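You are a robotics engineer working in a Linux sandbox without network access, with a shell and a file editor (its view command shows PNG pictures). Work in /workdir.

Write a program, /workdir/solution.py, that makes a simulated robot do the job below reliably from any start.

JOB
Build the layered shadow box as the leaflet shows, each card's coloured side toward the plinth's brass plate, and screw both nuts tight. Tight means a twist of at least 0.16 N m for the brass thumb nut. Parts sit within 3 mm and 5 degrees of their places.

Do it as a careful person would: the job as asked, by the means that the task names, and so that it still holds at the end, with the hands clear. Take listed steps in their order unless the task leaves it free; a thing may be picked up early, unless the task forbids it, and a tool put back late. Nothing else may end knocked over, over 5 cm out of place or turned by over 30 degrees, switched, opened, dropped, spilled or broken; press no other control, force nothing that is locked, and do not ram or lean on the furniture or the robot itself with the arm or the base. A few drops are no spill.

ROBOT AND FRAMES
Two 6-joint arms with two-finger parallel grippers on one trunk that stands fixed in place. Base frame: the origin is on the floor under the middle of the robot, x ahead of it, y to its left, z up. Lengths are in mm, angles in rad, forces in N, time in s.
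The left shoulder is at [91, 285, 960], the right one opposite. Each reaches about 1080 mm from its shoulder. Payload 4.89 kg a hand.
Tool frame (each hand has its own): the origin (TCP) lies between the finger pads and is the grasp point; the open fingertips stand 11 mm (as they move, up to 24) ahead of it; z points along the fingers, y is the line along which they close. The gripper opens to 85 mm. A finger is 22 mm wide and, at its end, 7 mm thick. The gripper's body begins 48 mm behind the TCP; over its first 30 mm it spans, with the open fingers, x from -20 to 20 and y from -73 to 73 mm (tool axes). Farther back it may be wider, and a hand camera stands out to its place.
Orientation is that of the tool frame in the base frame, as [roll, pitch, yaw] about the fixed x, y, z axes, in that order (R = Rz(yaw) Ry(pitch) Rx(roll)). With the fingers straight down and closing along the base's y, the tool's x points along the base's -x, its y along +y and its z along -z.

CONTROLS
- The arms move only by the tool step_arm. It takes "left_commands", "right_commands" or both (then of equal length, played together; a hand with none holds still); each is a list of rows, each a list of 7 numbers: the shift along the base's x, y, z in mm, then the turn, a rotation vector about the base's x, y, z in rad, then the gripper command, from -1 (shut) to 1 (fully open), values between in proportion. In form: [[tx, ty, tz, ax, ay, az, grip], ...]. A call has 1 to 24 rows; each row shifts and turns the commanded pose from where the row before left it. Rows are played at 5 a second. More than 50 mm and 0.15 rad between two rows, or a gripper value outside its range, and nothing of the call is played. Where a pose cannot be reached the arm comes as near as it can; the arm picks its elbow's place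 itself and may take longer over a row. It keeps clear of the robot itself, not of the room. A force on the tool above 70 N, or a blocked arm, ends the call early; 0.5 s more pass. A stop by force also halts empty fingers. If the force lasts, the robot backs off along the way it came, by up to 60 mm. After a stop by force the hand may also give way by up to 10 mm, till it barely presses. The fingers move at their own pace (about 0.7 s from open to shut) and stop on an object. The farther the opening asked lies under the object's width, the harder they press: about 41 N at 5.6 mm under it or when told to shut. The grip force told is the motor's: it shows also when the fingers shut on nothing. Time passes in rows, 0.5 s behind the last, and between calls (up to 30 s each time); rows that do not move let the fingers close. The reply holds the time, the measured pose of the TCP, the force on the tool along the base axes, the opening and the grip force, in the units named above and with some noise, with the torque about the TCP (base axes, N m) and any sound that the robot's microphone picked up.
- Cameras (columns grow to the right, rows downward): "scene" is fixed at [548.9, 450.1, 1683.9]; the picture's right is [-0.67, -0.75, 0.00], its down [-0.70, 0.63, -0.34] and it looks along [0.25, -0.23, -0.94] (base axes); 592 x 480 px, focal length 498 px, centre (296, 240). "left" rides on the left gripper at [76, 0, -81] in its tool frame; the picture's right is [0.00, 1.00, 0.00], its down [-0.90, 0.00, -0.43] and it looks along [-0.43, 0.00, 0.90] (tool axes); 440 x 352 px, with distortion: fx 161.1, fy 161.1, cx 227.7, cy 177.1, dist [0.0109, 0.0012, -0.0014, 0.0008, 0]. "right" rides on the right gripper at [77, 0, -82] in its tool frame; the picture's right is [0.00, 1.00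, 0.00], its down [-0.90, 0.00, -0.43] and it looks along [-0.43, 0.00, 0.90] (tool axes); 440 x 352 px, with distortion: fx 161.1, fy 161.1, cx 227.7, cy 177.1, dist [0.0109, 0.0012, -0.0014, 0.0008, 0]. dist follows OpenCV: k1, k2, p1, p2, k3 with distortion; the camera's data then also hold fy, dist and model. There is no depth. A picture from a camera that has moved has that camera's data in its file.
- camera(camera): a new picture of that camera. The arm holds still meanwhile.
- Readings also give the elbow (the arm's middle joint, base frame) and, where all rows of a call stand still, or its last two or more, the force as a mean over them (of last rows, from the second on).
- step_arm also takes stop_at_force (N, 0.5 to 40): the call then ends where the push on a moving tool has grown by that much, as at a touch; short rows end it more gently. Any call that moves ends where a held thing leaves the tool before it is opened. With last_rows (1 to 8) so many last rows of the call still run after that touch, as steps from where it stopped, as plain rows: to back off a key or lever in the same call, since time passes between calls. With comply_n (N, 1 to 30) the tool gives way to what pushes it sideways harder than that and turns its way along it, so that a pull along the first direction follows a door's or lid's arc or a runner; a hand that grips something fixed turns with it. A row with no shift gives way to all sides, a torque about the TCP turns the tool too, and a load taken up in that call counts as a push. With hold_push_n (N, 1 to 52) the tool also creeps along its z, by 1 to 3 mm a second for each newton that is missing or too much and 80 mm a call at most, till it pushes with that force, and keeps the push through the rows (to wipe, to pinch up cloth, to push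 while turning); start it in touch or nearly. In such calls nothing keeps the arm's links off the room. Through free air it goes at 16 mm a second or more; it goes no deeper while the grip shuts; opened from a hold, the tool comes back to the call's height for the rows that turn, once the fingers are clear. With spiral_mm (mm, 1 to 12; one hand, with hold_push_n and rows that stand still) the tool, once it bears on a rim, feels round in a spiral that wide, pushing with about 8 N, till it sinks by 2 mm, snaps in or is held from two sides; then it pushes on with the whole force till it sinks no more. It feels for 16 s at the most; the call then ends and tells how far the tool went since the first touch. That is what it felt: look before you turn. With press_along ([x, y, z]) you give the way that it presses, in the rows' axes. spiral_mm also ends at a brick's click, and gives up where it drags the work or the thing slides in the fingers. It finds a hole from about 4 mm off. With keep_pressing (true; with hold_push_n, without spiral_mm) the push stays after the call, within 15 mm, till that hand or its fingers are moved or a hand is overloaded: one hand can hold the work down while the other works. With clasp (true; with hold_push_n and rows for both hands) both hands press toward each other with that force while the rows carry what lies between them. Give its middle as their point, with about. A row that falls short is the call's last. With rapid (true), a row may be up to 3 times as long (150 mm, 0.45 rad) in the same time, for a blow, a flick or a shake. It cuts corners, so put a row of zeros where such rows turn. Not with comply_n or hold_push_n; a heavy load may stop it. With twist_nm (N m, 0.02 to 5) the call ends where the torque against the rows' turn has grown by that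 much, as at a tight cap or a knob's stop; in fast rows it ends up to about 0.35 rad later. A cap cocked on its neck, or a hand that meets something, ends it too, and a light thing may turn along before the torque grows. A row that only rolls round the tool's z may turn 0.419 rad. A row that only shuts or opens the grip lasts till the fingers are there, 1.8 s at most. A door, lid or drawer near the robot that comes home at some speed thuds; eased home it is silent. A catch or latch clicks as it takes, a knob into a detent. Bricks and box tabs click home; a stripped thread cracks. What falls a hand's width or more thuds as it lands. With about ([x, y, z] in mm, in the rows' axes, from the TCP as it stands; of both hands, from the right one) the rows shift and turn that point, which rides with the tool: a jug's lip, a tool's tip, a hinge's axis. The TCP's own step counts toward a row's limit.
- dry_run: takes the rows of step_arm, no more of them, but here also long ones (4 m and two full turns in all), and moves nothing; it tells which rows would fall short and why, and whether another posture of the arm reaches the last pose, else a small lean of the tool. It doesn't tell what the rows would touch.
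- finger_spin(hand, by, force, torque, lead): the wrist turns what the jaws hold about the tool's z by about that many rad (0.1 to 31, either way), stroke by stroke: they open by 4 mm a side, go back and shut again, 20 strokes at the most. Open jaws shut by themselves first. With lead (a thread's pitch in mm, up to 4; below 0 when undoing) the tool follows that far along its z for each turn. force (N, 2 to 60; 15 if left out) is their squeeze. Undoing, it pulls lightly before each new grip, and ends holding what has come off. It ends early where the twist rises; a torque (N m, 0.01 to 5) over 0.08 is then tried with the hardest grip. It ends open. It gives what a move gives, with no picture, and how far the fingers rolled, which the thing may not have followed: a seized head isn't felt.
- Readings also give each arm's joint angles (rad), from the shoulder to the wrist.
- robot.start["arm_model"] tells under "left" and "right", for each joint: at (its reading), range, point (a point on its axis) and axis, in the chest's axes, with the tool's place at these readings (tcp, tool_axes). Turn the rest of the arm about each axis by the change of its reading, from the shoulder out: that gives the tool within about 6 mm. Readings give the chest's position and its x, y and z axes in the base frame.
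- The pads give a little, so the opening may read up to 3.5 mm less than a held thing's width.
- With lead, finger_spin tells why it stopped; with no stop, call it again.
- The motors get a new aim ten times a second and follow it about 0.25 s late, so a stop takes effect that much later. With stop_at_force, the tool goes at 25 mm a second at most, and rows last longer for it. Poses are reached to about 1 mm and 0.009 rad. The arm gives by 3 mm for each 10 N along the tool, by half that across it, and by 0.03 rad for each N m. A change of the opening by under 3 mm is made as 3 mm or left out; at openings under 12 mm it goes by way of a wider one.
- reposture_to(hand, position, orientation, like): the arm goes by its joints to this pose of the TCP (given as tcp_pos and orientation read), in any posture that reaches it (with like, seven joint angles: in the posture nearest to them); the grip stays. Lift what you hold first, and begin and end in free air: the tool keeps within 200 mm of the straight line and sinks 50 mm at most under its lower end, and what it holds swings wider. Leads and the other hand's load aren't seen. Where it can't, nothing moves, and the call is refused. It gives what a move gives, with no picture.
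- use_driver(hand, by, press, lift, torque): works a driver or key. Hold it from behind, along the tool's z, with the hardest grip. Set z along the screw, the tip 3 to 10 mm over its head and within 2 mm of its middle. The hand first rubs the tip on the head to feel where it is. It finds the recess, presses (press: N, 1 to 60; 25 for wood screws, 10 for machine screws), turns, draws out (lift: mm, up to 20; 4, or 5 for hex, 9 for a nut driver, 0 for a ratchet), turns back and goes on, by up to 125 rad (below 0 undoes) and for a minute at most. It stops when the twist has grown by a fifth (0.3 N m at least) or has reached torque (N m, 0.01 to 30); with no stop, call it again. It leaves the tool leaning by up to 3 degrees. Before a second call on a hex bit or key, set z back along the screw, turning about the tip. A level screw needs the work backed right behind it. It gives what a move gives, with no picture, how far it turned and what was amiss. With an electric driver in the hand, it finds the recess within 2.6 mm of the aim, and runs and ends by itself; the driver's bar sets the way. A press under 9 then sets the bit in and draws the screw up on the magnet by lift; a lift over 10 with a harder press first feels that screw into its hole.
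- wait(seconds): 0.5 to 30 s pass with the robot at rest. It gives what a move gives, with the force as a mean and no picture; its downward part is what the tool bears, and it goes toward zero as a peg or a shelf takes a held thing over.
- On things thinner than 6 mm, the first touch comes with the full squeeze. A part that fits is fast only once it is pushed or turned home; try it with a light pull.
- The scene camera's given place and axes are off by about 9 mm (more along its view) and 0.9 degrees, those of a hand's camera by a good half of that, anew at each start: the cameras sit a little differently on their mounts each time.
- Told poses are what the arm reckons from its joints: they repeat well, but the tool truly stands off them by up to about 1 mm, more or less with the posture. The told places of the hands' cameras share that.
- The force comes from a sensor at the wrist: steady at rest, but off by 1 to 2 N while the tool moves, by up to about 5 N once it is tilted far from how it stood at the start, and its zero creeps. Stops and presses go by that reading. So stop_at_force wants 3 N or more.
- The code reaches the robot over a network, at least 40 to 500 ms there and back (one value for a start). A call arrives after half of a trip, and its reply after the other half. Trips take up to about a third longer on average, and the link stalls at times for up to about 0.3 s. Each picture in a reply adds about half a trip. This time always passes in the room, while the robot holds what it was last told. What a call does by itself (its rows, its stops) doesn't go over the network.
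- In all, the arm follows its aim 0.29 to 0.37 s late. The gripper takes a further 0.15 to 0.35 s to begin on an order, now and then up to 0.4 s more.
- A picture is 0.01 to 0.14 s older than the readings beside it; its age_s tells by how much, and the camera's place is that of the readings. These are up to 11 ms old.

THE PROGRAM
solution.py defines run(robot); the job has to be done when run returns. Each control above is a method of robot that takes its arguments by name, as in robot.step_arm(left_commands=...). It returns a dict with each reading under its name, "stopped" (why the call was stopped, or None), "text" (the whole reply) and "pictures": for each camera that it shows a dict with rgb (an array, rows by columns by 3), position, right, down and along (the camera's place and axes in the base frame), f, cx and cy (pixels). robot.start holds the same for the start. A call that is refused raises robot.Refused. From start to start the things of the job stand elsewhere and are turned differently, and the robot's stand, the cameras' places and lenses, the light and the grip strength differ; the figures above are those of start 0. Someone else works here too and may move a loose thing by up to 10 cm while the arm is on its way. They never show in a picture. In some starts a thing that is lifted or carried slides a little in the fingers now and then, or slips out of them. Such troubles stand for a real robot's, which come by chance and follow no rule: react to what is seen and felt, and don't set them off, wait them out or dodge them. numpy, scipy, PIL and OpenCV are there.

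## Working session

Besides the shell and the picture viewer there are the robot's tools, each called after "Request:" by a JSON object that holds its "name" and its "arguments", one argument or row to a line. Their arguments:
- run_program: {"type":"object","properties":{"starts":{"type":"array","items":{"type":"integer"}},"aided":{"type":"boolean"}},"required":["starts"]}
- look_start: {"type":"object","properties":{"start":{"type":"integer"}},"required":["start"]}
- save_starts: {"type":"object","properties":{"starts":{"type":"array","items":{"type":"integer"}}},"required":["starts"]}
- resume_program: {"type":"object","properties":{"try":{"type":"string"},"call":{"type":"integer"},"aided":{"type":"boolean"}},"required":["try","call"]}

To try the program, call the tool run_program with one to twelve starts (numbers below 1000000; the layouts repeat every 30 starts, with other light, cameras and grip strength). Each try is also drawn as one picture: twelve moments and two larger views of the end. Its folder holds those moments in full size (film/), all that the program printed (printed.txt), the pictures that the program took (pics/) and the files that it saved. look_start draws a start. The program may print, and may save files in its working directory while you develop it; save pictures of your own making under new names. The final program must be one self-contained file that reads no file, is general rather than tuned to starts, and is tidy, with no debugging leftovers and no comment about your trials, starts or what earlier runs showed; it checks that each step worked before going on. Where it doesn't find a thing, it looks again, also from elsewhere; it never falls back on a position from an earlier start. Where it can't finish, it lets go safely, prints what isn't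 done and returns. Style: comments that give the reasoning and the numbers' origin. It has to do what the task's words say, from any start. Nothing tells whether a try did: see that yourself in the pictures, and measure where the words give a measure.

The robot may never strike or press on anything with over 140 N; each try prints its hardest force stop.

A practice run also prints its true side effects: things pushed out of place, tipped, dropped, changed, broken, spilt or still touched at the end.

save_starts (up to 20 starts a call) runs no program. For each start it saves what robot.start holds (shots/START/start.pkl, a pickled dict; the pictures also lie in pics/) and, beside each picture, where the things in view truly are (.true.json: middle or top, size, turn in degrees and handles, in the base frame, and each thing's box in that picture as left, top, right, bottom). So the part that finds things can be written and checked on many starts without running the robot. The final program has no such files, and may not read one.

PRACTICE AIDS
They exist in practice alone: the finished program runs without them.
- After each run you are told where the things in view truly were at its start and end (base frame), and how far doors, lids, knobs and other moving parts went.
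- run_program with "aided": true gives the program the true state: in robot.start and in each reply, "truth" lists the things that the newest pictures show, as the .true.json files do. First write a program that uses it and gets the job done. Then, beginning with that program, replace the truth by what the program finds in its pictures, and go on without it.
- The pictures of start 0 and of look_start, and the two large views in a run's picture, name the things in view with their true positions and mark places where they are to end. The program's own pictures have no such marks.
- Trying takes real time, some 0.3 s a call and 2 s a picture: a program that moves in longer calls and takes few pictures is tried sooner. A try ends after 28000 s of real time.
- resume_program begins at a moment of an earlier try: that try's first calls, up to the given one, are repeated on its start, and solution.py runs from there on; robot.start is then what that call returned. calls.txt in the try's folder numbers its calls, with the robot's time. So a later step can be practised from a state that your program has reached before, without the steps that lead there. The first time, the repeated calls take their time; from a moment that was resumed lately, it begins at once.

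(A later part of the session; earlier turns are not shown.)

Request:
{"name": "resume_program", "arguments": {
  "try": "027_start387",
  "call": 40,
  "aided": true
}}

```text
start 387: the program ran to its end; ended at 146 s after 15 calls; force stops 0; side effects: none; picture: runs/029_start387/film.png
truly, at the start (base frame, mm): weighted plinth middle [905.0, 305.0, 820.0], turned -90.0 degrees; grooved side wall middle [769.0, 123.0, 799.0], turned 180.0 degrees; grooved side wall middle [709.0, 123.0, 799.0], turned 0.0 degrees; yellow sky card middle [840.0, 487.0, 799.0], turned -90.0 degrees; pink mountain card middle [845.0, 123.0, 799.0], turned -90.0 degrees; purple hill card middle [980.0, 487.0, 799.0], turned -90.0 degrees; blue sail card middle [980.0, 123.0, 799.0], turned -90.0 degrees; green tree card middle [910.0, 487.0, 799.0], turned -90.0 degrees; black grass card middle [770.0, 487.0, 799.0], turned -90.0 degrees; clear pane middle [912.0, 123.0, 799.0], turned -90.0 degrees; crested roof middle [744.0, 305.0, 768.0], turned -90.0 degrees; brass thumb nut middle [707.0, 458.0, 756.0], turned 79.0 degrees; brass thumb nut middle [652.0, 556.0, 751.0], turned -126.0 degrees; cream project board middle [840.0, 305.0, 754.0], turned -90.0 degrees
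truly, at the end (base frame, mm): weighted plinth middle [874.0, 303.0, 820.0], turned -88.0 degrees; grooved side wall middle [769.0, 123.0, 799.0], turned 180.0 degrees; grooved side wall middle [872.0, 370.0, 819.0], turned -89.0 degrees; yellow sky card middle [840.0, 487.0, 799.0], turned -90.0 degrees; pink mountain card middle [845.0, 123.0, 799.0], turned -90.0 degrees; purple hill card middle [980.0, 487.0, 799.0], turned -90.0 degrees; blue sail card middle [980.0, 123.0, 799.0], turned -90.0 degrees; green tree card middle [910.0, 487.0, 799.0], turned -90.0 degrees; black grass card middle [770.0, 487.0, 799.0], turned -90.0 degrees; clear pane middle [912.0, 123.0, 799.0], turned -90.0 degrees; crested roof middle [744.0, 305.0, 768.0], turned -90.0 degrees; brass thumb nut middle [707.0, 458.0, 756.0], turned 79.0 degrees; brass thumb nut middle [652.0, 556.0, 751.0], turned -125.0 degrees; cream project board middle [840.0, 305.0, 754.0], turned -90.0 degrees; shadow box leaflet middle [1129.0, 305.0, 873.0], turned -90.0 degrees
None [912.8 371.  832.4] [ 1.8  0.1 -9.8] [-1.  -0.  -0.2] [ 6.2 -0.6  0.5] [('weight', [874.0, 303.0, 820.0], -88.0, 0)]
[874.2 303.1 749. ]
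```

```bash
cd /workdir; export OMP_NUM_THREADS=1 OPENBLAS_NUM_THREADS=1; cat dev/mockall.sh; (nohup dev/mockall.sh > /tmp/mockall.out 2>&1 &) ; sed -n 1,227p src/a_base.py
```

```text
#!/bin/bash
export OMP_NUM_THREADS=1 OPENBLAS_NUM_THREADS=1; cd /tmp
python /workdir/dev/mock.py $(seq 0 14) > /tmp/o0 2>&1 & python /workdir/dev/mock.py $(seq 15 29) > /tmp/o1 2>&1; wait; cat /tmp/o0 /tmp/o1 | grep -v "| OK | sim" | sed "s/|   !![^|]*//g"; cat /tmp/o0 /tmp/o1 | grep -c "| OK | sim"
"""Build the layered shadow box and screw its two thumb nuts tight.

The left arm does the work, because the right one cannot reach the plinth. The right hand
serves as a second camera that sees a carried card from the front.

Lengths are in mm and angles in degrees. A pose is a 4x4 matrix in the base frame.
"""
import collections
import contextlib
import copy
import itertools
import operator

import cv2
import numpy as np
from scipy.optimize import linear_sum_assignment
from scipy.sparse.csgraph import dijkstra
from scipy.spatial.transform import Rotation


class Trouble(Exception):
    """A step did not go as planned and may be tried again."""


class Slipped(Trouble):
    """The carried part has left the fingers."""


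class NoWay(Trouble):
    """The arm cannot get there without touching something."""


class GiveUp(Exception):
    """The job cannot be finished."""


# ------------------------------------------------------------------------------- geometry

X, Y, Z = np.eye(3)
DOWN = np.diag([-1.0, 1.0, -1.0, 1.0])     # fingers straight down, camera toward the robot
norm = np.linalg.norm
inv = np.linalg.inv
first = operator.itemgetter(0)             # options are tuples that begin with their merit


def shift(x, y=None, z=None):
    """Pure translation, from three numbers or one vector; arrays give arrays of poses."""
    way = np.asarray(x, float) if y is None else np.stack(np.broadcast_arrays(x, y, z), -1)
    poses = np.tile(np.eye(4), (*way.shape[:-1], 1, 1))
    poses[..., :3, 3] = way
    return poses


def turn(axis, angle=1.0):
    """Pure rotation by the rotation vector axis * angle; arrays give arrays of poses."""
    spin = np.asarray(angle, float)[..., None] * axis
    poses = shift(0 * spin)
    poses[..., :3, :3] = Rotation.from_rotvec(spin, degrees=True).as_matrix()
    return poses


def unit(v):
    return v / np.maximum(norm(v, axis=-1, keepdims=True), 1e-9)


def carry(pose, points):
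    """Points given in the pose's frame, in the base frame."""
    return np.asarray(points, float) @ pose[:3, :3].T + pose[:3, 3]


def frame(origin, z, x_hint):
    """The pose with this z axis whose x axis is nearest to x_hint."""
    pose = shift(origin)
    pose[:3, 2] = unit(np.asarray(z, float))
    pose[:3, 1] = unit(np.cross(pose[:3, 2], x_hint))
    pose[:3, 0] = np.cross(pose[:3, 1], pose[:3, 2])
    return pose


def between(a, b):
    """Translation and rotation vector, in base axes, that lead from pose a to pose b."""
    spin = Rotation.from_matrix(b[:3, :3] @ a[:3, :3].T).as_rotvec(degrees=True)
    return b[:3, 3] - a[:3, 3], spin


def sweep(a, b, step=12.0):
    """Poses along the straight way from a to b; a degree moves the wrist by about 3 mm."""
    way, spin = between(a, b)
    share = np.linspace(0, 1, int((norm(way) + 3 * norm(spin)) / step) + 2)[:, None]
    poses = np.tile(a, (len(share), 1, 1))
    poses[:, :3, 3] += share * way
    poses[:, :3, :3] = Rotation.from_rotvec(share * spin, degrees=True).as_matrix() @ a[:3, :3]
    return poses


def tilt_of(pose):
    return np.degrees(np.arccos(np.clip(pose[2, 2], -1, 1)))


def yaw_of(pose):
    return np.degrees(np.arctan2(pose[1, 0], pose[0, 0]))


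class Boxes:
    """Oriented boxes: frames (..., k, 4, 4) at their middles and half sizes (k, 3)."""

    def __init__(self, frames, half):
        self.frames, self.half = frames, half

    @staticmethod
    def of(*extents):
        """From (x0, x1, y0, y1, z0, z1) tuples."""
        ends = np.array(extents, float).reshape(-1, 3, 2)
        return Boxes(shift(ends.mean(2)), np.ptp(ends, axis=2) / 2)

    @staticmethod
    def join(sets):
        sets = sets or [Boxes.of()]
        return Boxes(np.concatenate([s.frames for s in sets], axis=-3),
                     np.concatenate([s.half for s in sets]))

    def at(self, poses):
        return Boxes(poses[..., None, :, :] @ self.frames, self.half)

    def gaps(self, others, cap=30.0):
        """For each of this set's poses, the clearance of each box to each of the other boxes,
        at most cap. Those have one pose, or as many as this set."""
        frames = self.frames.reshape(-1, len(self.half), 4, 4)
        back = np.broadcast_to(inv(others.frames), (len(frames), len(others.half), 4, 4))
        local = np.einsum("nmij,nkj->nkmi", back[..., :3, :], frames[..., 3], optimize=True)
        rough = norm(np.maximum(abs(local) - others.half, 0), axis=-1)
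        n, k, m = np.nonzero(rough - norm(self.half, axis=1)[:, None] < cap)
        # Separating-axis test on the pairs that are near: 3 + 3 face normals, 9 edge pairs.
        rel = back[n, m] @ frames[n, k]
        r, t, a, b = rel[:, :3, :3], rel[:, :3, 3], others.half[m], self.half[k]
        q = abs(r)
        i, j = [1, 2, 0], [2, 0, 1]
        edges = (abs(t[:, j, None] * r[:, i] - t[:, i, None] * r[:, j])
                 - a[:, i, None] * q[:, j] - a[:, j, None] * q[:, i]
                 - b[:, None, i] * q[:, :, j] - b[:, None, j] * q[:, :, i])
        edges = np.where(q < 0.999, edges / np.sqrt(np.maximum(1 - q * q, 1e-6)), -np.inf)
        apart = np.hstack([abs(t) - a - np.einsum("pij,pj->pi", q, b),
                           abs(np.einsum("pij,pi->pj", r, t)) - b - np.einsum("pij,pi->pj", q, a),
                           edges.reshape(-1, 9)]).max(1)
        gaps = np.full(rough.shape, cap)
        gaps[n, k, m] = np.minimum(apart, cap)
        return gaps

    def gap(self, others, cap=30.0):
        return self.gaps(others, cap).min((1, 2), initial=cap)

    def distance(self, points):
        """From each point to the nearest box; below zero inside it."""
        least = np.full(len(points), np.inf)
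        for back, half in zip(inv(self.frames), self.half):
            least = np.minimum(least, (abs(carry(back, points)) - half).max(1))
        return least

    def hit(self, eye, rays):
        """At which multiple of each ray from the eye it first enters a box."""
        least = np.full(len(rays), np.inf)
        for back, half in zip(inv(self.frames), self.half):
            start, ray = carry(back, eye), rays @ back[:3, :3].T + 1e-9
            near, far = (-half - start) / ray, (half - start) / ray
            enter, leave = np.minimum(near, far).max(1), np.maximum(near, far).min(1)
            least = np.where((0 < enter) & (enter < np.minimum(leave, least)), enter, least)
        return least


# ------------------------------------------------------------------------------- the parts
# Sizes were measured in calibrated pictures. Each part's origin is the middle of its foot.

PLINTH_TOP = 20.0           # the brass plate is on the plinth's -y face
ROD_X, ROD_TOP = 70.0, 141.0
WALL_X, WALL_HEIGHT = 67.0, 101.0       # a wall's middle; its grooves face its own +x
CARD_HEIGHT = 100.0         # a card's coloured side is its -y face
GROOVE_PITCH = 14.0
ROOF_THICKNESS, CREST_TOP = 8.0, 38.0
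NUT_COLLAR, NUT_HEAD, NUT_HEIGHT = 5.0, 10.0, 15.0      # the head's underside, middle and top
BOARD_THICKNESS = 9.0
ROOM_WALL = 350.0           # from the middle of the board's place on the table

# The leaflet's order, from the back of the box to the front.
LAYERS = ("yellow card", "pink card", "purple card", "blue card", "green card", "black card",
          "clear pane")

# The lower edge of each card's window, from left to right as seen from its coloured side.
SKYLINES = {
    "pink card": [(-52, 57), (-25, 73), (-9, 57), (1, 62), (21, 50), (38, 59), (52, 53)],
    "purple card": [(-52, 51), (-28, 51), (22, 37), (52, 47)],
    "blue card": [(-52, 29), (11, 29), (17, 63), (27, 29), (52, 29)],
    "green card": [(-52, 29), (-43, 29), (-34, 70), (-22, 24), (52, 19)],
    "black card": [(-52, 15), (52, 15)],
}
WINDOW_TOP = 88.5

ROOF_PLATE = Boxes.of(*((-88, 88, y0, y1, 0, ROOF_THICKNESS) for y0, y1 in ((-9, 9), (-62, -48), (48, 62))),
                      (-88, -50, -62, 62, 0, ROOF_THICKNESS), (50, 88, -62, 62, 0, ROOF_THICKNESS))
SOLIDS = {
    "plinth": Boxes.of((-88, 88, -62, 62, 0, PLINTH_TOP),
                       (-73, -67, -3, 3, PLINTH_TOP, ROD_TOP), (67, 73, -3, 3, PLINTH_TOP, ROD_TOP)),
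    "wall": Boxes.of((-10, 4, -56, 56, 0, WALL_HEIGHT), (-10, 10, -52, 52, 0, WALL_HEIGHT)),
    "card": Boxes.of((-62, 62, -1.5, 1.5, 0, CARD_HEIGHT)),
    "roof": Boxes.join([ROOF_PLATE, Boxes.of((-26, 26, -6, 6, ROOF_THICKNESS, CREST_TOP))]),
    "nut": Boxes.of((-12, 12, -12, 12, 0, NUT_HEIGHT)),
    "holder": Boxes.of((-44, 44, -10, -2, 0, 14), (-44, 44, 2, 10, 0, 14)),
    "pin": Boxes.of((-3, 3, -3, 3, 0, 21)),
    # The board's origin is the middle of its top, with x pointing away from the robot.
    "board": Boxes.of((-180, 180, -255, 255, -BOARD_THICKNESS, 0)),
    # The table's origin lies under the board's; the room's wall runs along its left edge.
    "table": Boxes.of((-200, 400, -280, 340, -40, 0), (-900, 600, ROOM_WALL, 450, -700, 1200)),
    # The leaflet's origin is the middle of its lower edge; x runs up its leaning face.
    "leaflet": Boxes.of((0, 305, -210, 210, -10, 0)),
}
# Where it matters that eyes and fingers can pass through a window: its bars, and steps under it.
WINDOWED = {name: Boxes.of((-62, 62, -1.5, 1.5, WINDOW_TOP, CARD_HEIGHT),
                           *((x, x + 10, -1.5, 1.5, 0, CARD_HEIGHT) for x in (-62, 52)),
                           *((a[0], b[0], -1.5, 1.5, 0, max(a[1], b[1])) for a, b in zip(line, line[1:])))
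            for name, line in SKYLINES.items()}
GRIP_WIDTH = {"wall": 20.0, "card": 3.0, "roof": 12.0, "nut": 24.0}

# The flat parts as slabs: a frame in the middle with y across the large faces, and the size.
SLABS = {"card": (shift(0, 0, CARD_HEIGHT / 2), (124, 3, CARD_HEIGHT)),
         "wall": (shift(0, 0, WALL_HEIGHT / 2) @ turn(Z, 90), (104, 20, WALL_HEIGHT)),
         "roof": (shift(0, 0, ROOF_THICKNESS / 2) @ turn(X, 90), (176, ROOF_THICKNESS, 124))}
```

```bash
cd /workdir; sed -n 1,400p src/b_sight.py
```

```text
# ------------------------------------------------------------------------------- looking

# A hand's camera in the tool's frame, and how far it may sit off that (mm and degrees).
CAMERA = shift(76, 0, -81) @ frame(np.zeros(3), (-0.431, 0, 0.902), Y)
MOUNT_SLACK = np.array([5, 5, 10, 0.6, 0.6, 0.6])

# What belongs to the board, in the board's frame: the cards' holders and the walls' pins.
HOLDERS = [(-70, 182), (0, 182), (70, 182), (140, 182), (5, -182), (72, -182), (140, -182)]
PINS = [(-68, -182), (-134, -182)]

# Eye, target and the picture's upward direction for a first round over the board, in its
# frame. They look in from three sides, which is what tells how the camera sits.
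ROUND = [((-220, 110, 270), (20, 170, 40), -X), ((-20, 60, 300), (30, 200, 0), Y),
         ((-200, 0, 230), (60, 0, 10), -X), ((-20, -40, 300), (0, -190, 0), -Y),
         ((-220, -120, 270), (0, -170, 40), -X)]

STANDING = np.array([1, 1, 0, 0, 0, 0.6])       # the ways a thing can move, in mm and degrees
LOOSE = np.array([1, 1, 1, 0.8, 0.8, 0.8])
HALF_TURNS = turn(np.vstack([0 * X, X, Y, Z]), 180)

# The ways a carried part can move between the pads.
IN_HAND = {"wall": (0.4, 1.5, 3, 1, 0.3, 0.3), "card": (1.5, 0.4, 3, 0.3, 2, 0.3),
           "roof": (1.5, 0.4, 3, 0.3, 1, 0.3), "nut": (1, 1, 1, 0, 0, 0)}
PLAY = (0.5, 0.5, 0.5, 0.3, 0.3, 0.3)           # of a wall or the roof on the rods

BORNE_OUT = 0.3         # share of an outline that pictures must bear out; chance gives about 0.1
BEYOND_DOUBT = 0.43     # a fallen part gives 0.5 or more, and a half-right match for it up to 0.4
BRASS_BORNE_OUT = 0.6   # the same for a nut's patch of brass, where a good match gives 0.9


def aim(eye, target, up, above=15):
    """The tool pose that shows the target so many degrees over the picture's middle, where
    the fingers do not cover it."""
    ahead = unit(np.asarray(target, float) - eye)
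    return frame(eye, ahead, np.cross(ahead, up)) @ turn(X, -above) @ inv(CAMERA)


def distinct(poses, middle, cell=15):
    """The first of the poses for each place, to so many mm, and each rough direction."""
    keys = np.c_[(poses @ shift(middle))[:, :3, 3] / cell, 22 / cell * abs(poses[:, :3, 1])]
    return poses[np.sort(np.unique(np.rint(keys), axis=0, return_index=True)[1])]


def half_turns(thing):
    """No turn, and half turns about the thing's middle and its x, y and z axes."""
    return shift(thing.middle) @ HALF_TURNS @ shift(-thing.middle)


class Sight:
    """Finds the things in the hands' pictures and keeps the world's poses up to date."""

    def __init__(self, world):
        self.world = world
        self.cameras = {"left": Camera(), "right": Camera()}
        self.dice = np.random.default_rng(0)
        self.fresh = None           # the thing that was last found from close by

    # -- taking pictures

    def look(self, hand="left"):
        world = self.world
        picture = world.robot.camera(camera=hand)["pictures"][hand]
        arms = Boxes.join([world.left.boxes(), world.right.boxes()])
        return View(picture, self.cameras[hand], Boxes(arms.frames[0], arms.half))

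    def look_from(self, pose, hand="left"):
        arm = getattr(self.world, hand)
        arm.travel(pose, None if arm.load else 0.0)
        return self.look(hand)

    def look_at(self, points, blinds, nearest, earlier, fronts=None, hand="left"):
        """A picture from a free place that has most of these points in sight, is close to
        them, and is on another side than the earlier pictures. Flat things are looked at from
        one of their fronts, whose lengths tell how good they are."""
        arm, target = getattr(self.world, hand), points.mean(0)
        around, steep, far = np.array(list(itertools.product(
            range(0, 360, 30), (15, 35, 55), nearest * np.array([1, 1.3, 1.65, 2.1])))).T
        ways = (turn(Z, around) @ turn(Y, steep))[:, :3, 2]
        eyes = target + far[:, None] * ways
        shown = np.array([(blinds.hit(eye, points - eye) > 0.98).mean() for eye in eyes])
        before = np.array([0 * Z] + [unit(view.pose[:3, 3] - target) for view in earlier])
        merit = shown ** 2 * (0.2 + norm(ways[:, None] - before, axis=2).min(1).clip(0, 0.7)) / far
        if fronts is not None:
            merit *= np.max([ways @ front for front in fronts], axis=0).clip(0, 0.7) ** 3
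        ups = turn(Z, np.arange(5, 360, 45))[:, :3, 0]
        poses = np.array([aim(eye, target, up, 22) for eye in eyes for up in ups])
        effort = norm(poses[:, :3, :3] - arm.pose[:3, :3], axis=(1, 2))
        merit = np.repeat(merit, len(ups)) * (1 - 0.07 * effort) * (arm.spare(poses) > 3)
        best = np.argsort(-merit)[:min(300, np.count_nonzero(merit))]
        free = arm.laden(poses[best], 20.0).gap(self.world.obstacles(arm, arm.load)) > 15
        for pose in poses[best[free]][:8]:
            with contextlib.suppress(NoWay):
                return [self.look_from(pose, hand)]
        return []

    def look_closely(self, thing, earlier=()):
        """Two pictures of the thing from new sides."""
        points, views = carry(thing.pose, OUTLINES[thing.name].point[::3]), []
        back, nearest = thing.pose[:3, 1], 140 if thing.kind == "nut" else 210
        fronts = (-back, 0.7 * back, 0.25 * Z) if thing.kind == "card" else None
        for _ in range(2):
            views += self.look_at(points + Z, self.blinds(thing), nearest, [*earlier, *views], fronts)
        return views

    # -- matching one thing

    def blinds(self, *without):
        """The boxes of all things but these and what is built on them."""
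        gone = [part for thing in without for part in self.world.family(thing)]
        return Boxes.join([thing.boxes for thing in self.world.things if thing not in gone])

    def overlap(self, thing, poses):
        """How deep the thing would sink into others in these poses; pins and rods may be in holes."""
        others = self.blinds(thing)
        stout = others.half[:, :2].max(1) > 3
        return -SOLIDS[thing.kind].at(poses).gap(Boxes(others.frames[stout], others.half[stout]), 0.0)

    def agreement(self, things, views):
        """From 0 to 1 for each point of these things' edges in sight, whether the pictures show an
        edge there, to within half a pixel and half a millimetre."""
        scores = [np.zeros(0)]
        for thing, view in itertools.product(things, views):
            blinds = Boxes.join([other.boxes for other in self.world.things if other is not thing])
            edges = view.edges(OUTLINES[thing.name], thing.pose[None], blinds)
            if len(edges.seen):
                offsets, clearness = view.offsets(edges, 1.5)
                leeway = 0.5 * np.hypot(1, view.focal / edges.seen[:, 2])
                scores.append(np.sqrt(clearness) * np.exp(-(offsets / leeway) ** 2))
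        return np.concatenate(scores)

    def support(self, things, views):
        """The share of these things' edges in sight that the pictures bear out."""
        scores = self.agreement(things, views)
        return scores.sum() / max(len(scores), 25)

    def rater(self, thing, views, thinning=1):
        """A function that rates poses of the thing."""
        outline, blinds = OUTLINES[thing.name][::thinning], self.blinds(thing)
        return lambda poses, reach: merit_of(views, outline, poses, blinds, reach)

    def rough_poses(self, thing, views):
        """Some quite different upright poses that put the thing where the views agree on its colour.

        Each 5 mm cell over the table gets the share of views that show the colour there. A
        pose is good if cells just inside its edges have a high share and those outside a low one.
        """
        if thing.kind == "nut":
            return self.brass_spots(thing, views)
        outline, blinds, dice = OUTLINES[thing.name], self.blinds(thing), self.dice
        shape = np.array([124, 128, 36])
        corner = self.world.one("table").place + (-210, -290, 0)
        cells = corner + 5.0 * np.indices(shape).reshape(3, -1).T
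        votes, seen_by = np.zeros((2, len(cells)))
        for view in views:
            seen = carry(inv(view.pose), cells)
            shown = view.shows(seen, blinds)
            votes[shown] += likeness(view.colours(view.project(seen[shown])), lit(outline.paint[0, 0], 0.5))
            seen_by += shown
        share = votes / (seen_by + 0.7)
        spans = outline.span.reshape(-1, 3)
        odds = norm(spans, axis=1).clip(0, 10)
        some = dice.choice(len(spans), 70, p=odds / odds.sum())
        probes = np.vstack([outline.point[some // 2] + way * unit(spans[some]) for way in (4, -7)])

        def rate(poses, _):
            points = probes @ poses[:, :3, :3].transpose(0, 2, 1) + (poses[:, None, :3, 3] - corner)
            index = np.clip(np.rint(points / 5).astype(int), 0, shape - 1)
            values = share.reshape(shape)[index[..., 0], index[..., 1], index[..., 2]]
            return values[:, :70].sum(1) - 0.6 * values[:, 70:].sum(1)

        count = 40000
        poses = turn(Z, dice.uniform(0, 360, count))
        # What lies loose has something under it, which rules out most of the cells.
        odds = share ** 4 * (abs(blinds.distance(cells)) < 130) + 1e-9
        anchors = np.einsum("nij,nj->ni", poses[:, :3, :3], dice.choice(probes[:70], count))
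        poses[:, :3, 3] = dice.choice(cells, count, p=odds / odds.sum()) - anchors
        poses[:, 2, 3] = self.world.one("board").place[2]
        poses = distinct(poses[np.argsort(-rate(poses, 0))[:3000]], thing.middle)[:200]
        poses = climb(rate, poses, 12 * STANDING, thing.middle, dice)
        return distinct(poses[self.overlap(thing, poses) < 15], thing.middle)[:16]

    def match(self, thing, views, poses):
        """Put the thing, which stands upright or is in the hand, at its best match from these rough
        poses; returns whether the pictures bear it out.

        The best matches are compared with their half turns, which look much alike.
        """
        if not len(poses):
            return False
        if thing.kind == "nut":
            return self.match_nut(thing, views, poses)
        held = thing is self.world.left.load
        slack, turns = 8 * (LOOSE if held else STANDING), half_turns(thing)[::1 if held else 3]
        rate = self.rater(thing, views, 1 + len(OUTLINES[thing.name].point) // 100)
        best = climb(rate, poses, slack, thing.middle, self.dice)[:2, None]
        poses = climb(self.rater(thing, views), (best @ turns).reshape(-1, 4, 4), slack / 3, thing.middle, self.dice)
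        if thing.kind == "plinth":      # its outline does not tell front from back
            poses = poses @ HALF_TURNS[3 * (poses[:, :3, 0] @ thing.pose[:3, 0] < 0)]
        self.world.put(thing, poses[0])
        if not self.refit(thing, views, slack / 3, poses):
            return False
        if held:
            self.turn_right_way(thing, views)
        return held or self.overlap(thing, thing.pose[None])[0] < 8 and not self.on_leaflet(thing, thing.pose[None])[0]

    def on_leaflet(self, thing, poses):
        """Whether the leaflet's drawings, which have edges everywhere, could pass for the thing."""
        return self.world.one("leaflet").boxes.distance((poses @ shift(thing.middle))[:, :3, 3]) < 35

    def turn_right_way(self, part, views):
        """With a card's rim in the same place, its window or its sun decides. The roof's outline
        does not tell its top from its underside, but where its crest is, walnut has to show."""
        poses = part.pose @ half_turns(part)
        if part.kind == "card":
            part.pose = poses[np.argmax(self.rater(part, views)(poses, 2.0) + poses[:, 2, 2])]
        elif part.kind == "roof":
            crest = np.array(list(itertools.product((-12, 0, 12), [0], (20, 25, 30))))
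            blinds = Boxes.join([self.blinds(part), ROOF_PLATE.at(part.pose)])
            votes = poses[:2, 2, 2] - 2 * self.overlap(part, poses[:2])
            for view, side in itertools.product(views, (0, 1)):
                seen = carry(inv(view.pose) @ poses[side], crest)
                colours = view.colours(view.project(seen[view.shows(seen, blinds)]))
                votes[side] += (likeness(colours, lit(PAINTS["walnut"], 0.5)) - 0.5).sum()
            part.pose = poses[np.argmax(votes)]

    def set_level(self, thing, views):
        """A thing that nearly stands on the board or the table does stand on it."""
        board = self.world.one("board")
        on_board = (abs(carry(inv(board.pose), thing.place)[:2]) < SOLIDS["board"].half[0, :2]).all()
        floor = (board if on_board else self.world.one("table")).place[2]
        if tilt_of(thing.pose) < 1.5 and abs(thing.place[2] - floor) < 4:
            middle = carry(thing.pose, thing.middle)
            thing.pose = frame((*middle[:2], floor), Z, thing.pose[:3, 0])
            fit(views, [thing], {(thing,): 3 * STANDING}, self.world.things, (2, 1.5))

    # -- matching a nut

    def yellow(self, nut):
        """The boxes of what could pass for this nut: the leaflet has brass in its drawings."""
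        world = self.world
        return Boxes.join([Boxes.of((-37, 37, -64, -61, 2, 18)).at(world.one("plinth").pose)] + [
            Boxes(thing.boxes.frames, thing.boxes.half + 1.5) for thing in world.things
            if thing.name in ("nut", "yellow card", "leaflet") and thing is not nut])

    def brass_around(self, nut, views, pose):
        return Brass(views, carry(pose, nut.middle), self.blinds(nut), self.yellow(nut))

    def brass_spots(self, nut, views):
        """Upright poses for the nut on what lies behind each brass patch in the pictures."""
        blinds, yellow, spots = self.blinds(nut), self.yellow(nut), [np.zeros((0, 4))]
        for view in views:
            _, _, sizes, middles = cv2.connectedComponentsWithStats(np.uint8(brass_shares(view) > 0.5))
            eye, rays = view.pose[:3, 3], view.rays(middles[1:])
            depth = blinds.hit(eye, rays).clip(0, 1000)
            area = sizes[1:, cv2.CC_STAT_AREA] * (depth / view.focal) ** 2      # all of it has 300 to 600
            good = (area > 60) & (area < 1500) & (depth < 700) & (rays[:, 2] < -0.2)
            good &= np.minimum(yellow.hit(eye, rays) - 5, view.blinds.hit(eye, rays)) > depth
            heads = eye + (depth + NUT_HEAD / rays[:, 2])[:, None] * rays
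            spots.append(np.c_[heads - NUT_HEAD * Z, abs(area - 550)][good])
        spots = np.vstack(spots)
        return distinct(shift(spots[np.argsort(spots[:, 3]), :3]), nut.middle)

    def match_nut(self, nut, views, poses):
        """Rest the nut upright at each of these places, and at the best one in all stances."""
        def rest(near, stances, slack):
            brass = self.brass_around(nut, views, near)
            ground = Ground(brass.place, self.blinds(nut))

            def rate(poses, _=None):
                merit = brass.rate(ground.rest(poses))
                return merit - abs(merit) * (0.1 * ground.wobble(poses) + 0.03 * (1 - poses[:, 2, 2]))

            poses = shift(brass.place) @ stances @ shift(-nut.middle)
            best = ground.rest(climb(rate, poses, slack, nut.middle, self.dice, 100)[:1])
            return rate(best)[0], brass.support(best[0]), best[0]

        upright = np.eye(4)[None]
        near = max((rest(pose, upright, 5 * STANDING) for pose in poses[:12]), key=first)[2]
        # On level ground it can also lean on its collar, lie on its side or lie on its head.
        stances = turn(Z, np.arange(0, 850, 45)[:17]) @ turn(Y, np.repeat((40, 90, 180), (8, 8, 1)))
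        standing, askew = rest(near, upright, 2 * STANDING), rest(near, stances, np.array([3, 3, 3, 15, 15, 0]))
        # A little tilt always fits a little better, as it makes up for small errors.
        _, support, nut.pose = askew if tilt_of(askew[2]) > 12 and askew[0] > 1.02 * standing[0] else standing
        return support > BRASS_BORNE_OUT

    # -- searching

    def scanning(self, thing, views, radius, nearest, fronts=None):
        """Adds a picture to the views at each turn: of the place nearest to the thing's present
        one, and within this radius of it, that has not been seen from two sides yet."""
        place, blinds = thing.place, self.blinds(thing)
        grid = np.array(list(itertools.product(range(-190, 280, 20), range(-270, 340, 20), [18])))
        spots = carry(self.world.one("table").pose, grid)
        spots = spots[(blinds.distance(spots) > 8) & np.isinf(blinds.hit(spots, 0 * spots + Z))]
        away, looks = norm((spots - place)[:, :2], axis=1), np.zeros(len(spots))
        counted = 0
        while True:
            for view in views[counted:]:
                looks += view.shows(carry(inv(view.pose), spots), blinds)
            counted, within = len(views), away < away.min() + radius
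            unseen = np.flatnonzero(within & (looks <= max(looks[within].min(), 1)))
            near = norm(spots[unseen, None] - spots[unseen], axis=2) < 100
            focus = np.argmax(np.sqrt(near.sum(1)) / (100 + away[unseen]))
            views += self.look_at(spots[unseen[near[focus]]], blinds, nearest, views[-3:], fronts)
            looks += 2 * (norm(spots - spots[unseen[focus]], axis=1) < 30)      # it may be out of all sight
            yield

    def hunt(self, thing, views, guesses=(), patience=12):
        """Search these pictures, and then more of them, for a nut or for a thing that stands
        upright. Returns whether it is found."""
        last, views, close = thing.pose, list(views), []
        # A large part that is lost may stick up anywhere, so the hand keeps its distance.
        scan = self.scanning(thing, views, np.inf, 220 if thing.kind == "nut" else 320)
        for left in range(patience, -1, -1):
            if len(views) > 1 and self.match(thing, views[-14:], np.array(
                    [*guesses, *self.rough_poses(thing, views[-14:])])):
                close = self.look_closely(thing, close)
                if close and self.match(thing, close, thing.pose[None]):
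                    return True
                views += close
            self.world.put(thing, last)
            if left:
                next(scan)
        return False

    def find_nuts(self, views, patience):
        """Look for the nuts that have not been found yet."""
        world = self.world
        while len(world.all("nut")) < 2:
            nut = Thing("nut", "nut", world.one("board").pose)
            if not self.hunt(nut, views, patience=patience):
                return
            world.things.append(nut)

    # -- the first look round

    def find_board(self, view):
        """The board lies on a table about 740 high, somewhere before the left arm. What stands
        on it is not known yet and hides much of its edge, so the table's edge is matched too."""
        world = self.world
        world.things = []
        outline = OUTLINES["board"] + OUTLINES["table"]
        outline.point[len(OUTLINES["board"].point):, 2] -= BOARD_THICKNESS
        nothing = self.blinds()

        def rate(poses, reach):
            return evidence([view], outline, poses, nothing, reach)[0]

        x, y, yaw = self.dice.uniform((650, 50, -20), (950, 500, 20), (4000, 3)).T
        poses = shift(x, y, 740 + BOARD_THICKNESS) @ turn(Z, yaw)
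        poses = poses[np.argsort(-rate(poses, 8.0))[:20]]
        board = climb(rate, poses, np.array([20, 20, 0, 0, 0, 3]), 0 * Z, self.dice)[0]
        holders = [board @ shift(x, y, 0) @ turn(Z, 90) for x, y in HOLDERS]
        world.things = [
            Thing("board", "board", board), Thing("table", "table", board @ shift(-BOARD_THICKNESS * Z)),
            Thing("leaflet", "leaflet", board @ shift(188.5, 0, -BOARD_THICKNESS) @ turn(Y, -60)),
            *(Thing("holder", "holder", pose) for pose in holders),
            *(Thing("pin", "pin", board @ shift(x, y, 0)) for x, y in PINS),
            *(Thing(name, "card", pose) for name, pose in zip(LAYERS, holders))]
        return merit_of([view], OUTLINES["board"], board[None], self.blinds(world.one("board")))[0] > 0

    def balance(self, views):
        """Take the camera's colour cast and brightness from the lit parts of the board."""
        board = self.world.one("board")
        blinds = self.blinds(board)
        colours = [view.beside(view.edges(OUTLINES["board"], board.pose[None], blinds), 6)[0] for view in views]
        views[0].camera.white = views[0].camera.white * np.percentile(np.vstack(colours), 65, axis=0)

    def adjust(self, views, things, reaches):
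        """Fit the camera's seat and these things to the pictures, all together."""
        world = self.world
        loose = {(views[0].camera,): MOUNT_SLACK,
                 (world.one("board"), *world.all("holder"), *world.all("pin"), *world.all("card")): 8 * STANDING,
                 (world.one("table"), world.one("leaflet")): 8 * STANDING}
        for thing in things:
            if thing.kind in ("plinth", "roof", "wall", "card"):
                loose[thing,] = (4, 0, 0, 0, 0, 0) if thing.kind == "card" else 4 * STANDING
        fit(views, things, loose, world.things, reaches)

    def calibrate(self):
        """Find the board and how the left camera sits; returns the pictures taken for it."""
        world, camera = self.world, self.cameras["left"]
        for y in (300, 180, 380):
            views = [self.look_from(aim(np.array([570.0, y, 1160]), (800, y, 750), -X))]
            if not self.find_board(views[0]):
                continue
            board = world.one("board").pose
            views += [self.look_from(aim(carry(board, eye), carry(board, target), up))
                      for eye, target, up in ROUND]
            # A fit that took wrong edges for the board's is begun anew from another guess.
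            for _ in range(6):
                self.balance(views[:1])
                self.adjust(views, world.things[:3], (12, 10, 8, 6, 4, 3))
                self.balance(views)
                if self.support(world.things[:1], views) > 0.45:
                    return views
                camera.pose = nudge(MOUNT_SLACK * self.dice.normal(size=6))
                self.find_board(views[0])
```

```bash
cd /workdir; sed -n 400,786p src/b_sight.py
```

```text
                self.find_board(views[0])
        raise GiveUp("the board is not in sight")

    def sort_cards(self, views):
        """Tell which card stands in which holder, and which way it faces."""
        cards = self.world.all("card")
        poses = np.array([[card.pose @ half @ shift(along * X) for half in HALF_TURNS[::3]
                           for along in range(-12, 13, 4)] for card in cards])
        merit = np.array([[merit_of(views, OUTLINES[name], row, blinds) for name in LAYERS]
                          for row, blinds in zip(poses, map(self.blinds, cards))])
        for slot, layer in zip(*linear_sum_assignment(-merit.max(2))):
            cards[layer].pose = poses[slot, merit[slot, layer].argmax()]

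    def face_plinth(self, views):
        """Turn the plinth's frame so that its -y face is the one with the brass plate."""
        plinth = self.world.one("plinth")
        plate = np.array([(x, -63, z) for x in range(-28, 29, 4) for z in (8, 12)])
        blinds, views = self.blinds(plinth), list(views)
        for attempt in range(5):
            votes = 0.0
            for view, (sign, half) in itertools.product(views, zip((1, -1), HALF_TURNS[::3])):
                seen = carry(inv(view.pose) @ plinth.pose @ half, plate)
                squarely = unit(carry(inv(plinth.pose @ half), view.pose[:3, 3]) - plate[0])[1] < -0.4
                colours = view.colours(view.project(seen[view.shows(seen, blinds) & squarely]))
                # Blue over green is about 0.5 in brass and 0.85 in walnut.
                votes += sign * np.clip((0.72 - colours[:, 2] / colours[:, 1]) / 0.1, -1, 1).sum()
            if abs(votes) > 15:
                plinth.pose = plinth.pose @ HALF_TURNS[0 if votes > 0 else 3]
                return
            side = plinth.pose @ HALF_TURNS[3 * (attempt % 2)]
            views += self.look_at(carry(side, plate - 2 * Y), self.blinds(), 200, views[-2:], [-side[:3, 1]])
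        raise GiveUp("the plinth's brass plate is not in sight")

    def survey(self):
        """Find everything. Each thing found tells what hides what, so the large ones go first."""
        world = self.world
        views = self.calibrate()
        self.sort_cards(views)
        known, middle, options = world.things, world.one("board").pose, []
        # The plinth and the roof can pass for each other, so either is tried first.
        for kinds in itertools.permutations(("plinth", "roof")):
            world.things = list(known)
            for thing in (Thing(kind, kind, middle) for kind in kinds):
                if self.match(thing, views, self.rough_poses(thing, views)):
                    world.things.append(thing)
            options.append((sum(self.support([thing], views) for thing in world.things[len(known):]),
                            world.things))
        world.things = max(options, key=first)[1]
        for kind in [kind for kind in ("plinth", "roof") if not world.all(kind)] + ["wall", "wall"]:
            thing = Thing(kind, kind, middle)
            if not (self.match(thing, views, self.rough_poses(thing, views))
                    or self.hunt(thing, views)):
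                raise GiveUp(f"the {kind} is nowhere to be seen")
            world.things.append(thing)
        self.adjust(views, world.things, (3, 2, 1.5, 1.5))
        self.face_plinth(views)
        self.find_nuts(views, 3)        # one that hides behind a card shows once the cards are in

    # -- keeping track

    @property
    def post(self):
        """From where the right camera watches the box's front. Held upright, it would bring the
        wrist's last joint to its end."""
        place = self.world.one("plinth").place
        return aim(place + (-320, -110, 190), place + (0, 0, 130), Z + 0.8 * Y, 20)

    def watch(self):
        if norm(between(self.world.right.pose, self.post)[0]) > 15:
            self.world.right.travel(self.post)
        return self.look("right")

    def calibrate_right(self, views):
        """Find how the right camera sat for these pictures, by what the left one has found."""
        world, camera = self.world, views[0].camera
        white, fits = camera.white, []
        things = [thing for thing in world.things if thing.kind != "nut" and thing is not world.left.load]
        for guess in range(5):
            camera.pose, camera.white = nudge(min(guess, 1) * MOUNT_SLACK * self.dice.normal(size=6)), white
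            self.balance(views)
            fit(views, things, {(camera,): MOUNT_SLACK}, world.things, (8, 6, 4, 3, 2, 1.5))
            self.balance(views)
            fits.append((self.support(things, views), camera.pose, camera.white))
        _, camera.pose, camera.white = max(fits, key=first)

    def views_of(self, part):
        """The left camera has a card edge-on, and the roof hides the box from it."""
        return [self.watch(), self.look()] if part.kind in ("card", "roof") else [self.look()]

    def landmarks(self, thing):
        """The thing, and of the box on a plinth what has clear edges: the cards stand in shade."""
        return [part for part in self.world.family(thing) if part is thing or part.kind in ("wall", "roof")]

    def refit(self, part, views, slack, starts, reaches=(3, 2, 1.5, 1.5)):
        """Fit the part from each of these poses, the likeliest first, and keep the best fit if
        the pictures bear it out; returns whether they do. A built part is fitted with the plinth."""
        world = self.world
        if part.kind == "nut":
            brass = self.brass_around(part, views, starts[len(starts) // 2])
            best = climb(brass.rate, starts, np.array(slack), part.middle, self.dice)[0]
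            found = brass.support(best) > BRASS_BORNE_OUT
            part.pose = best if found else part.pose
            return found
        base = world.one("plinth") if part in world.built else part
        things, marks = world.family(base), list(dict.fromkeys([part, *self.landmarks(base)]))
        loose = {(mark,): PLAY for mark in marks if mark is not base}
        loose.update({tuple(things): 2 * STANDING, tuple(world.family(part)): slack})

        def restore(poses):
            for thing, pose in zip(things, poses):
                thing.pose = pose

        def verdict():
            # Among many look-alike edges, a match off the likeliest pose has to be clearly better.
            support = self.support(self.landmarks(part), views)
            moved = norm(carry(part.pose, part.middle) - carry(starts[0], part.middle))
            return support - 0.07 * np.clip(moved / 2.5 - 1, 0, 1), support, [thing.pose for thing in things]

        begun = [thing.pose for thing in things]
        world.put(part, starts[0])
        fits = [verdict()]
        for start in starts:
            restore(begun)
            world.put(part, start)
            fit(views, marks, loose, world.things, reaches)
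            fits.append(verdict())
        _, support, poses = max(fits, key=first)
        restore(poses if support > BORNE_OUT else begun)
        return support > BORNE_OUT

    def rivals(self, thing, views):
        """Poses to compare with the thing's. A card may lean either way in its holder, a wall
        looks much the same when turned round, and a plinth or roof that has been pushed along
        its own edges still matches in part."""
        if thing.kind == "card":
            return frame(thing.place, Z, thing.pose[:3, 0]) @ turn(X, (-4, 4))
        if thing.kind == "wall":
            return [thing.pose @ half_turns(thing)[3]]
        if thing.kind not in ("plinth", "roof"):
            return []
        top = next((part for part in self.world.family(thing) if part.kind == "roof"), thing)
        rate = self.rater(top, views, 1 + len(OUTLINES[top.name].point) // 100)
        twists = self.dice.uniform(-1, 1, (600, 6)) * (1, 1, 0, 0, 0, 0.3) * (self.dice.random((600, 6)) < 0.7)
        starts = top.pose @ nudge(twists * self.dice.choice((15, 50), (600, 1)))
        best = climb(rate, starts[np.argsort(-rate(starts, 4.0))[:8]], 4 * STANDING, top.middle, self.dice)
        return best[:2] @ inv(top.pose) @ thing.pose

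    def still_there(self, thing, views):
        """Follow a shift of the thing; returns whether it is in sight near where it was."""
        # A card's foot stays in its holder, but it may lean by 4 degrees.
        slack = (1, 0.5, 0, 1.5, 0, 0.3) if thing.kind == "card" else 2.5 * STANDING
        starts = np.array([thing.pose, *self.rivals(thing, views)])
        return self.refit(thing, views, slack, starts, (5, 3, 2, 1.5, 1.5))

    def confirm(self, thing):
        """Look once more before the fingers go down; returns whether they may.

        The view from just over the fingers may be poor. So a thing that has only now been found
        from close by is trusted: the fingers will feel if it is gone.
        """
        thing = self.world.one("plinth") if thing in self.world.built else thing
        fresh, self.fresh, before = self.fresh, None, thing.pose
        if self.still_there(thing, [self.look()]):
            return max(map(norm, between(before, thing.pose))) < 8
        return thing is fresh

    def find_again(self, thing, *guesses):
        """Look closely at each of the poses that the thing may have, and failing that hunt for it."""
        views, self.fresh = [], thing
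        for pose in guesses:
            self.world.put(thing, pose)
            close = self.look_closely(thing)
            views += close
            if thing.kind == "nut":
                found = close and self.match(thing, close, pose[None])
            else:
                found = not self.world.astray(thing) and self.still_there(thing, close)
            if found:
                return
            self.world.put(thing, pose)
        if len(self.world.family(thing)) > 1:
            # The box cannot have gone far, and the fingers will feel if it is not where it was.
            self.hunt(thing, views, [thing.pose], patience=2)
            return
        if thing.kind not in SLABS:
            found = self.hunt(thing, views, guesses)
        else:       # a roof that has not been dropped is likely to have been pushed aside
            found = (thing.kind == "roof" and thing.dropped is None and self.hunt(thing, views, patience=2)
                     or Fallen(self, thing).find(views))
        if not found:
            raise GiveUp(f"the {thing.name} is nowhere to be seen")

    def measure_hold(self):
        """See with the right camera how a part sits in the left hand, whichever way that is."""
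        arm, views = self.world.left, []
        part = arm.load
        points = carry(part.pose, OUTLINES[part.name].point[::3])
        face = -(part.pose @ SLABS[part.kind][0])[:3, 1]
        fingers = gripper_boxes(arm.opening).at(arm.pose)
        for _ in range(2):
            views += self.look_at(points, Boxes.join([self.blinds(part), fingers]), 230, views,
                                  [face * np.sign(face[2] + 0.6)], "right")
        if not views:
            raise NoWay("the right camera has no place to look from")
        # The arm's small errors differ from those at its post, so these pictures get their own fit.
        views[0].camera = views[-1].camera = Camera()
        self.calibrate_right(views)
        tips = arm.pose @ shift(fingertip(0) * Z)
        swung = tips @ turn(Y, np.arange(-40, 41, 8)) @ inv(tips) @ part.pose
        if not self.match(part, views, swung):
            part.pose = arm.pose @ arm.hold
            raise Trouble(f"it cannot be seen how the {part.name} sits in the fingers")
        holds = inv(arm.pose) @ part.pose[None]
        if part.name in ("clear pane", "roof"):     # their outlines are the same after any half turn
            holds = holds @ half_turns(part)
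        arm.hold = holds[np.argmin(norm((holds - arm.hold)[:, :3, :3], axis=(1, 2)))]
        part.pose = arm.pose @ arm.hold

    def check_load(self):
        """See how far the load has slid in the fingers, and where the plinth stands; returns
        whether the plinth is in sight."""
        arm = self.world.left
        load, views = arm.load, self.views_of(arm.load)
        slides = shift(0, 0, -np.arange(0, 4 if load.kind == "nut" else 16, 4))
        slid = np.array([load.pose, *(slides @ arm.pose @ arm.first_hold)])
        plinth = self.world.one("plinth")
        before, in_sight = plinth.pose, self.still_there(plinth, views)
        if load.kind == "roof" and max(map(norm, between(before, plinth.pose))) < 4:
            self.world.put(plinth, before)      # in the roof's shade it looks 1 to 2 mm farther off
        if self.refit(load, views, IN_HAND[load.kind], slid):
            arm.hold = inv(arm.pose) @ load.pose
        return in_sight

    def height_over_seat(self, part, seat):
        """Note the part as built; returns how high it looks to stand over its seat, or infinity
        if it is not seen there."""
        world, plinth = self.world, self.world.one("plinth")
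        world.built[part], part.pose = seat, plinth.pose @ seat
        starts = shift(0, 0, np.arange(0, 25, 5)) @ part.pose
        found = self.refit(part, self.views_of(part), (0.5, 0.5, 3, 0.7, 0.7, 0.3), starts)
        height = part.place[2] - (plinth.pose @ seat)[2, 3]
        world.put(plinth, plinth.pose)
        return height if found else np.inf


class Fallen:
    """The search for a wall, a card or the roof that may lie in any way."""

    def __init__(self, sight, part):
        self.sight, self.world, self.part = sight, sight.world, part
        self.slab, self.size = SLABS[part.kind]
        self.lost = part.pose if part.dropped is None else part.dropped
        self.bed = self.blinds = self.toppled = None

    def take_stock(self, views):
        """Follow the cards that the part may have pushed aside, and see where it can rest."""
        world, place = self.world, carry(self.lost, self.part.middle)
        self.part.pose = shift(-1000 * Z) @ self.lost       # where it hides nothing
        for card in world.all("card"):
            if card is not self.part and card not in world.built and norm(card.place - place) < 220:
                self.sight.still_there(card, views)
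                card.solid = WINDOWED.get(card.name, card.solid)
        self.blinds = self.sight.blinds(self.part)
        self.bed = Bed(self.part.kind, np.array([*place[:2], world.one("board").place[2]]), self.blinds)
        self.toppled = np.concatenate([self.toppled_poses(10000) for _ in range(30)])

    def unexplained(self, views):
        """The views without the edges that other things or the leaflet's drawings account for."""
        dash = np.array([[6], [-6]])
        lines = [carry(other.pose, OUTLINES[other.name].point[:, None] + dash * OUTLINES[other.name].tangent[:, None])
                 for other in self.world.things if other is not self.part]
        leaflet, paint = self.world.one("leaflet").boxes, OUTLINES[self.part.name].paint[0, 0]
        return [view.ignoring(np.concatenate(lines), self.blinds, leaflet, paint) for view in views]

    def odds(self, poses, play=8.0):
        """From 0 to 1, how well the part can rest in these poses. It is seldom out of balance, but
        may be wedged in a slot. It has to touch something, and ends up within 200 mm of its fall."""
        overhang = self.bed.overhang(poses, play)
        away = norm(((poses - self.lost) @ shift(self.part.middle))[:, :2, 3], axis=1)
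        return ((overhang < 90) * (away < 200) * (1 - np.clip(overhang / 60, 0, 0.25))
                * (1 - 0.15 * self.sight.on_leaflet(self.part, poses)))

    def rater(self, views, thinning):
        plain = self.sight.rater(self.part, views, thinning)

        def rate(poses, reach):
            merit = plain(poses, reach)
            return merit - abs(merit) * (2 * (1 - self.odds(poses, 2 + 2 * reach)) + 0.04 * (1 - poses[:, 2, 2]))

        return rate

    def toppled_poses(self, count):
        """Of so many random poses, those in which the part can rest. Most are toppled straight
        over its foot, and the others are turned at will."""
        dice, lost = self.sight.dice, self.lost @ self.slab
        wide, turned, rolled, any_way, flat = dice.random((5, count)) < np.c_[[0.7, 0.5, 0.4, 0.15, 0.04]]
        ways = dice.normal(0, 15 + 35 * wide, (3, count)).T + dice.normal(0, 30, (count, 1)) * lost[:3, 1]
        yaw = yaw_of(lost) + dice.normal(0, 3 + 15 * turned + 100 * any_way)
        tilt = np.where(flat, dice.choice((-90, 90), count), dice.uniform(-105, 105, count))
        roll = dice.normal(0, 12, count) * rolled + 90 * dice.integers(0, 4, count) * any_way
        poses = shift(lost[:3, 3] + ways) @ turn(Z, yaw) @ turn(X, tilt) @ turn(Y, roll) @ inv(self.slab)
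        poses = self.bed.rest(poses)
        poses = poses[self.bed.overhang(poses, 6.0) < 3]
        return poses[self.sight.overlap(self.part, poses) < 8]

    def framed_poses(self, views):
        """Poses that put one of the part's two large faces on edges in these pictures."""
        outline, poses = OUTLINES[self.part.name], []
        size = np.ptp(carry(inv(self.slab), outline.point), axis=0)
        for paint, halves in zip(outline.paint[0], (HALF_TURNS[::2], HALF_TURNS[1::2])):
            faces = np.concatenate([view.oblongs(view.strokes(paint, self.lost[:3, 3]), size[0], size[2])
                                    for view in views])
            faces = faces[norm(faces[:, :3, 3] - self.lost[:3, 3], axis=1) < 260]
            keys = np.c_[faces[:, :3, 3] / 6, 10 * faces[:, :3, 1], 5 * abs(faces[:, :3, 0])]
            faces = faces[np.unique(np.rint(keys), axis=0, return_index=True)[1]]
            poses.append((faces[:, None] @ halves).reshape(-1, 4, 4) @ inv(self.slab))
        poses = np.concatenate(poses)
        return np.concatenate([some[(self.odds(some, 15.0) > 0.7) & (self.sight.overlap(self.part, some) < 15)]
                               for some in np.array_split(poses, len(poses) // 2000 + 1)])

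    def candidates(self, views):
        """Some quite different poses in which the part may lie."""
        part, thinning = self.part, 1 + len(OUTLINES[self.part.name].point) // 40
        rate, best = self.sight.rater(part, views, thinning), [self.lost[None]]
        for poses in (self.framed_poses(views[-3:]), self.toppled):
            if len(poses):
                merit = np.concatenate([rate(some, 3.5) for some in np.array_split(poses, len(poses) // 2000 + 1)])
                best.append(distinct(poses[np.argsort(-merit)[:400]], part.middle, 8)[:50])
        poses = climb(self.rater(views, thinning), np.concatenate(best), 4 * LOOSE, part.middle, self.sight.dice)
        return distinct(poses, part.middle, 10)[:24]

    def sharpest(self, views, poses):
        """The poses fitted to the pictures, those first that most edges bear out beyond chance."""
        part, sight, fits = self.part, self.sight, []
        for part.pose in poses:
            fit(views, [part], {(part,): 3 * LOOSE}, self.world.things)
            # Seen edge-on, all of a card's outline falls on a single line.
            across = (part.pose @ self.slab)[:3, 1]
            merit = sum(np.clip(4 * abs(unit(view.pose[:3, 3] - part.place) @ across), 0.3, 1)
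                        * (sight.agreement([part], [view]) - 0.18).sum() for view in views)
            fits.append((merit - 2 * abs(merit) * min(1 - self.likelihood(), 0.4), part.pose))
        return np.array([pose for _, pose in sorted(fits, key=first, reverse=True)])

    def likelihood(self):
        return self.odds(self.part.pose[None])[0] * (self.sight.overlap(self.part, self.part.pose[None])[0] < 12)

    def match(self, views, rivals):
        """Put the part at its best match, which is sought in the newest pictures and judged by all.
        Returns the best few."""
        part, views = self.part, self.unexplained(views)
        poses = self.sharpest(views[-6:], self.candidates(views[-6:]))
        turned = (poses[:2, None] @ half_turns(part)[1:]).reshape(-1, 4, 4)
        poses = distinct(self.sharpest(views, np.array([*rivals, *poses[:4], *turned])), part.middle, 6)[:3]
        part.pose = poses[0]
        self.sight.turn_right_way(part, views)
        self.sight.set_level(part, views)
        return poses

    def find(self, views):
        """Returns whether the part is found. Meanwhile the hand keeps out of where it may stick up."""
        place, near = self.lost[:3, 3], norm((self.lost[:3, 3] - self.world.one("plinth").place)[:2]) < 100
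        self.world.fence = Boxes.of((-90, 90, -90, 90, 0, 210 if near else 120)).at(shift(place))
        try:
            return self.hunt(views)
        finally:
            self.world.fence = Boxes.of()

    def hunt(self, views):
        """Returns whether the part is found. It may show little from any one side, so pictures from
        all round alternate with close ones of the best match."""
        part, sight, across = self.part, self.sight, (self.lost @ self.slab)[:3, 1]
        part.pose, views, rivals = self.lost, list(views), []
        scan = sight.scanning(part, views, 170, 270, (across, -across, 0.6 * Z))
        for attempt in range(5):
            for _ in range(2 if attempt else 4):
                next(scan)
            if not attempt:
                self.take_stock(views)
            rivals = self.match(views, rivals)
            looked_at, close = part.pose, sight.look_closely(part, views[-4:])
            views += close
            rivals = self.match(views, rivals)
            # The longer the best match stands up to new pictures, the less support it needs.
            sure = self.likelihood() * sight.support([part], self.unexplained(close))
            if norm(carry(part.pose - looked_at, part.middle)) < 30 and sure > BEYOND_DOUBT - 0.05 * attempt:
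                return True
        return False
```

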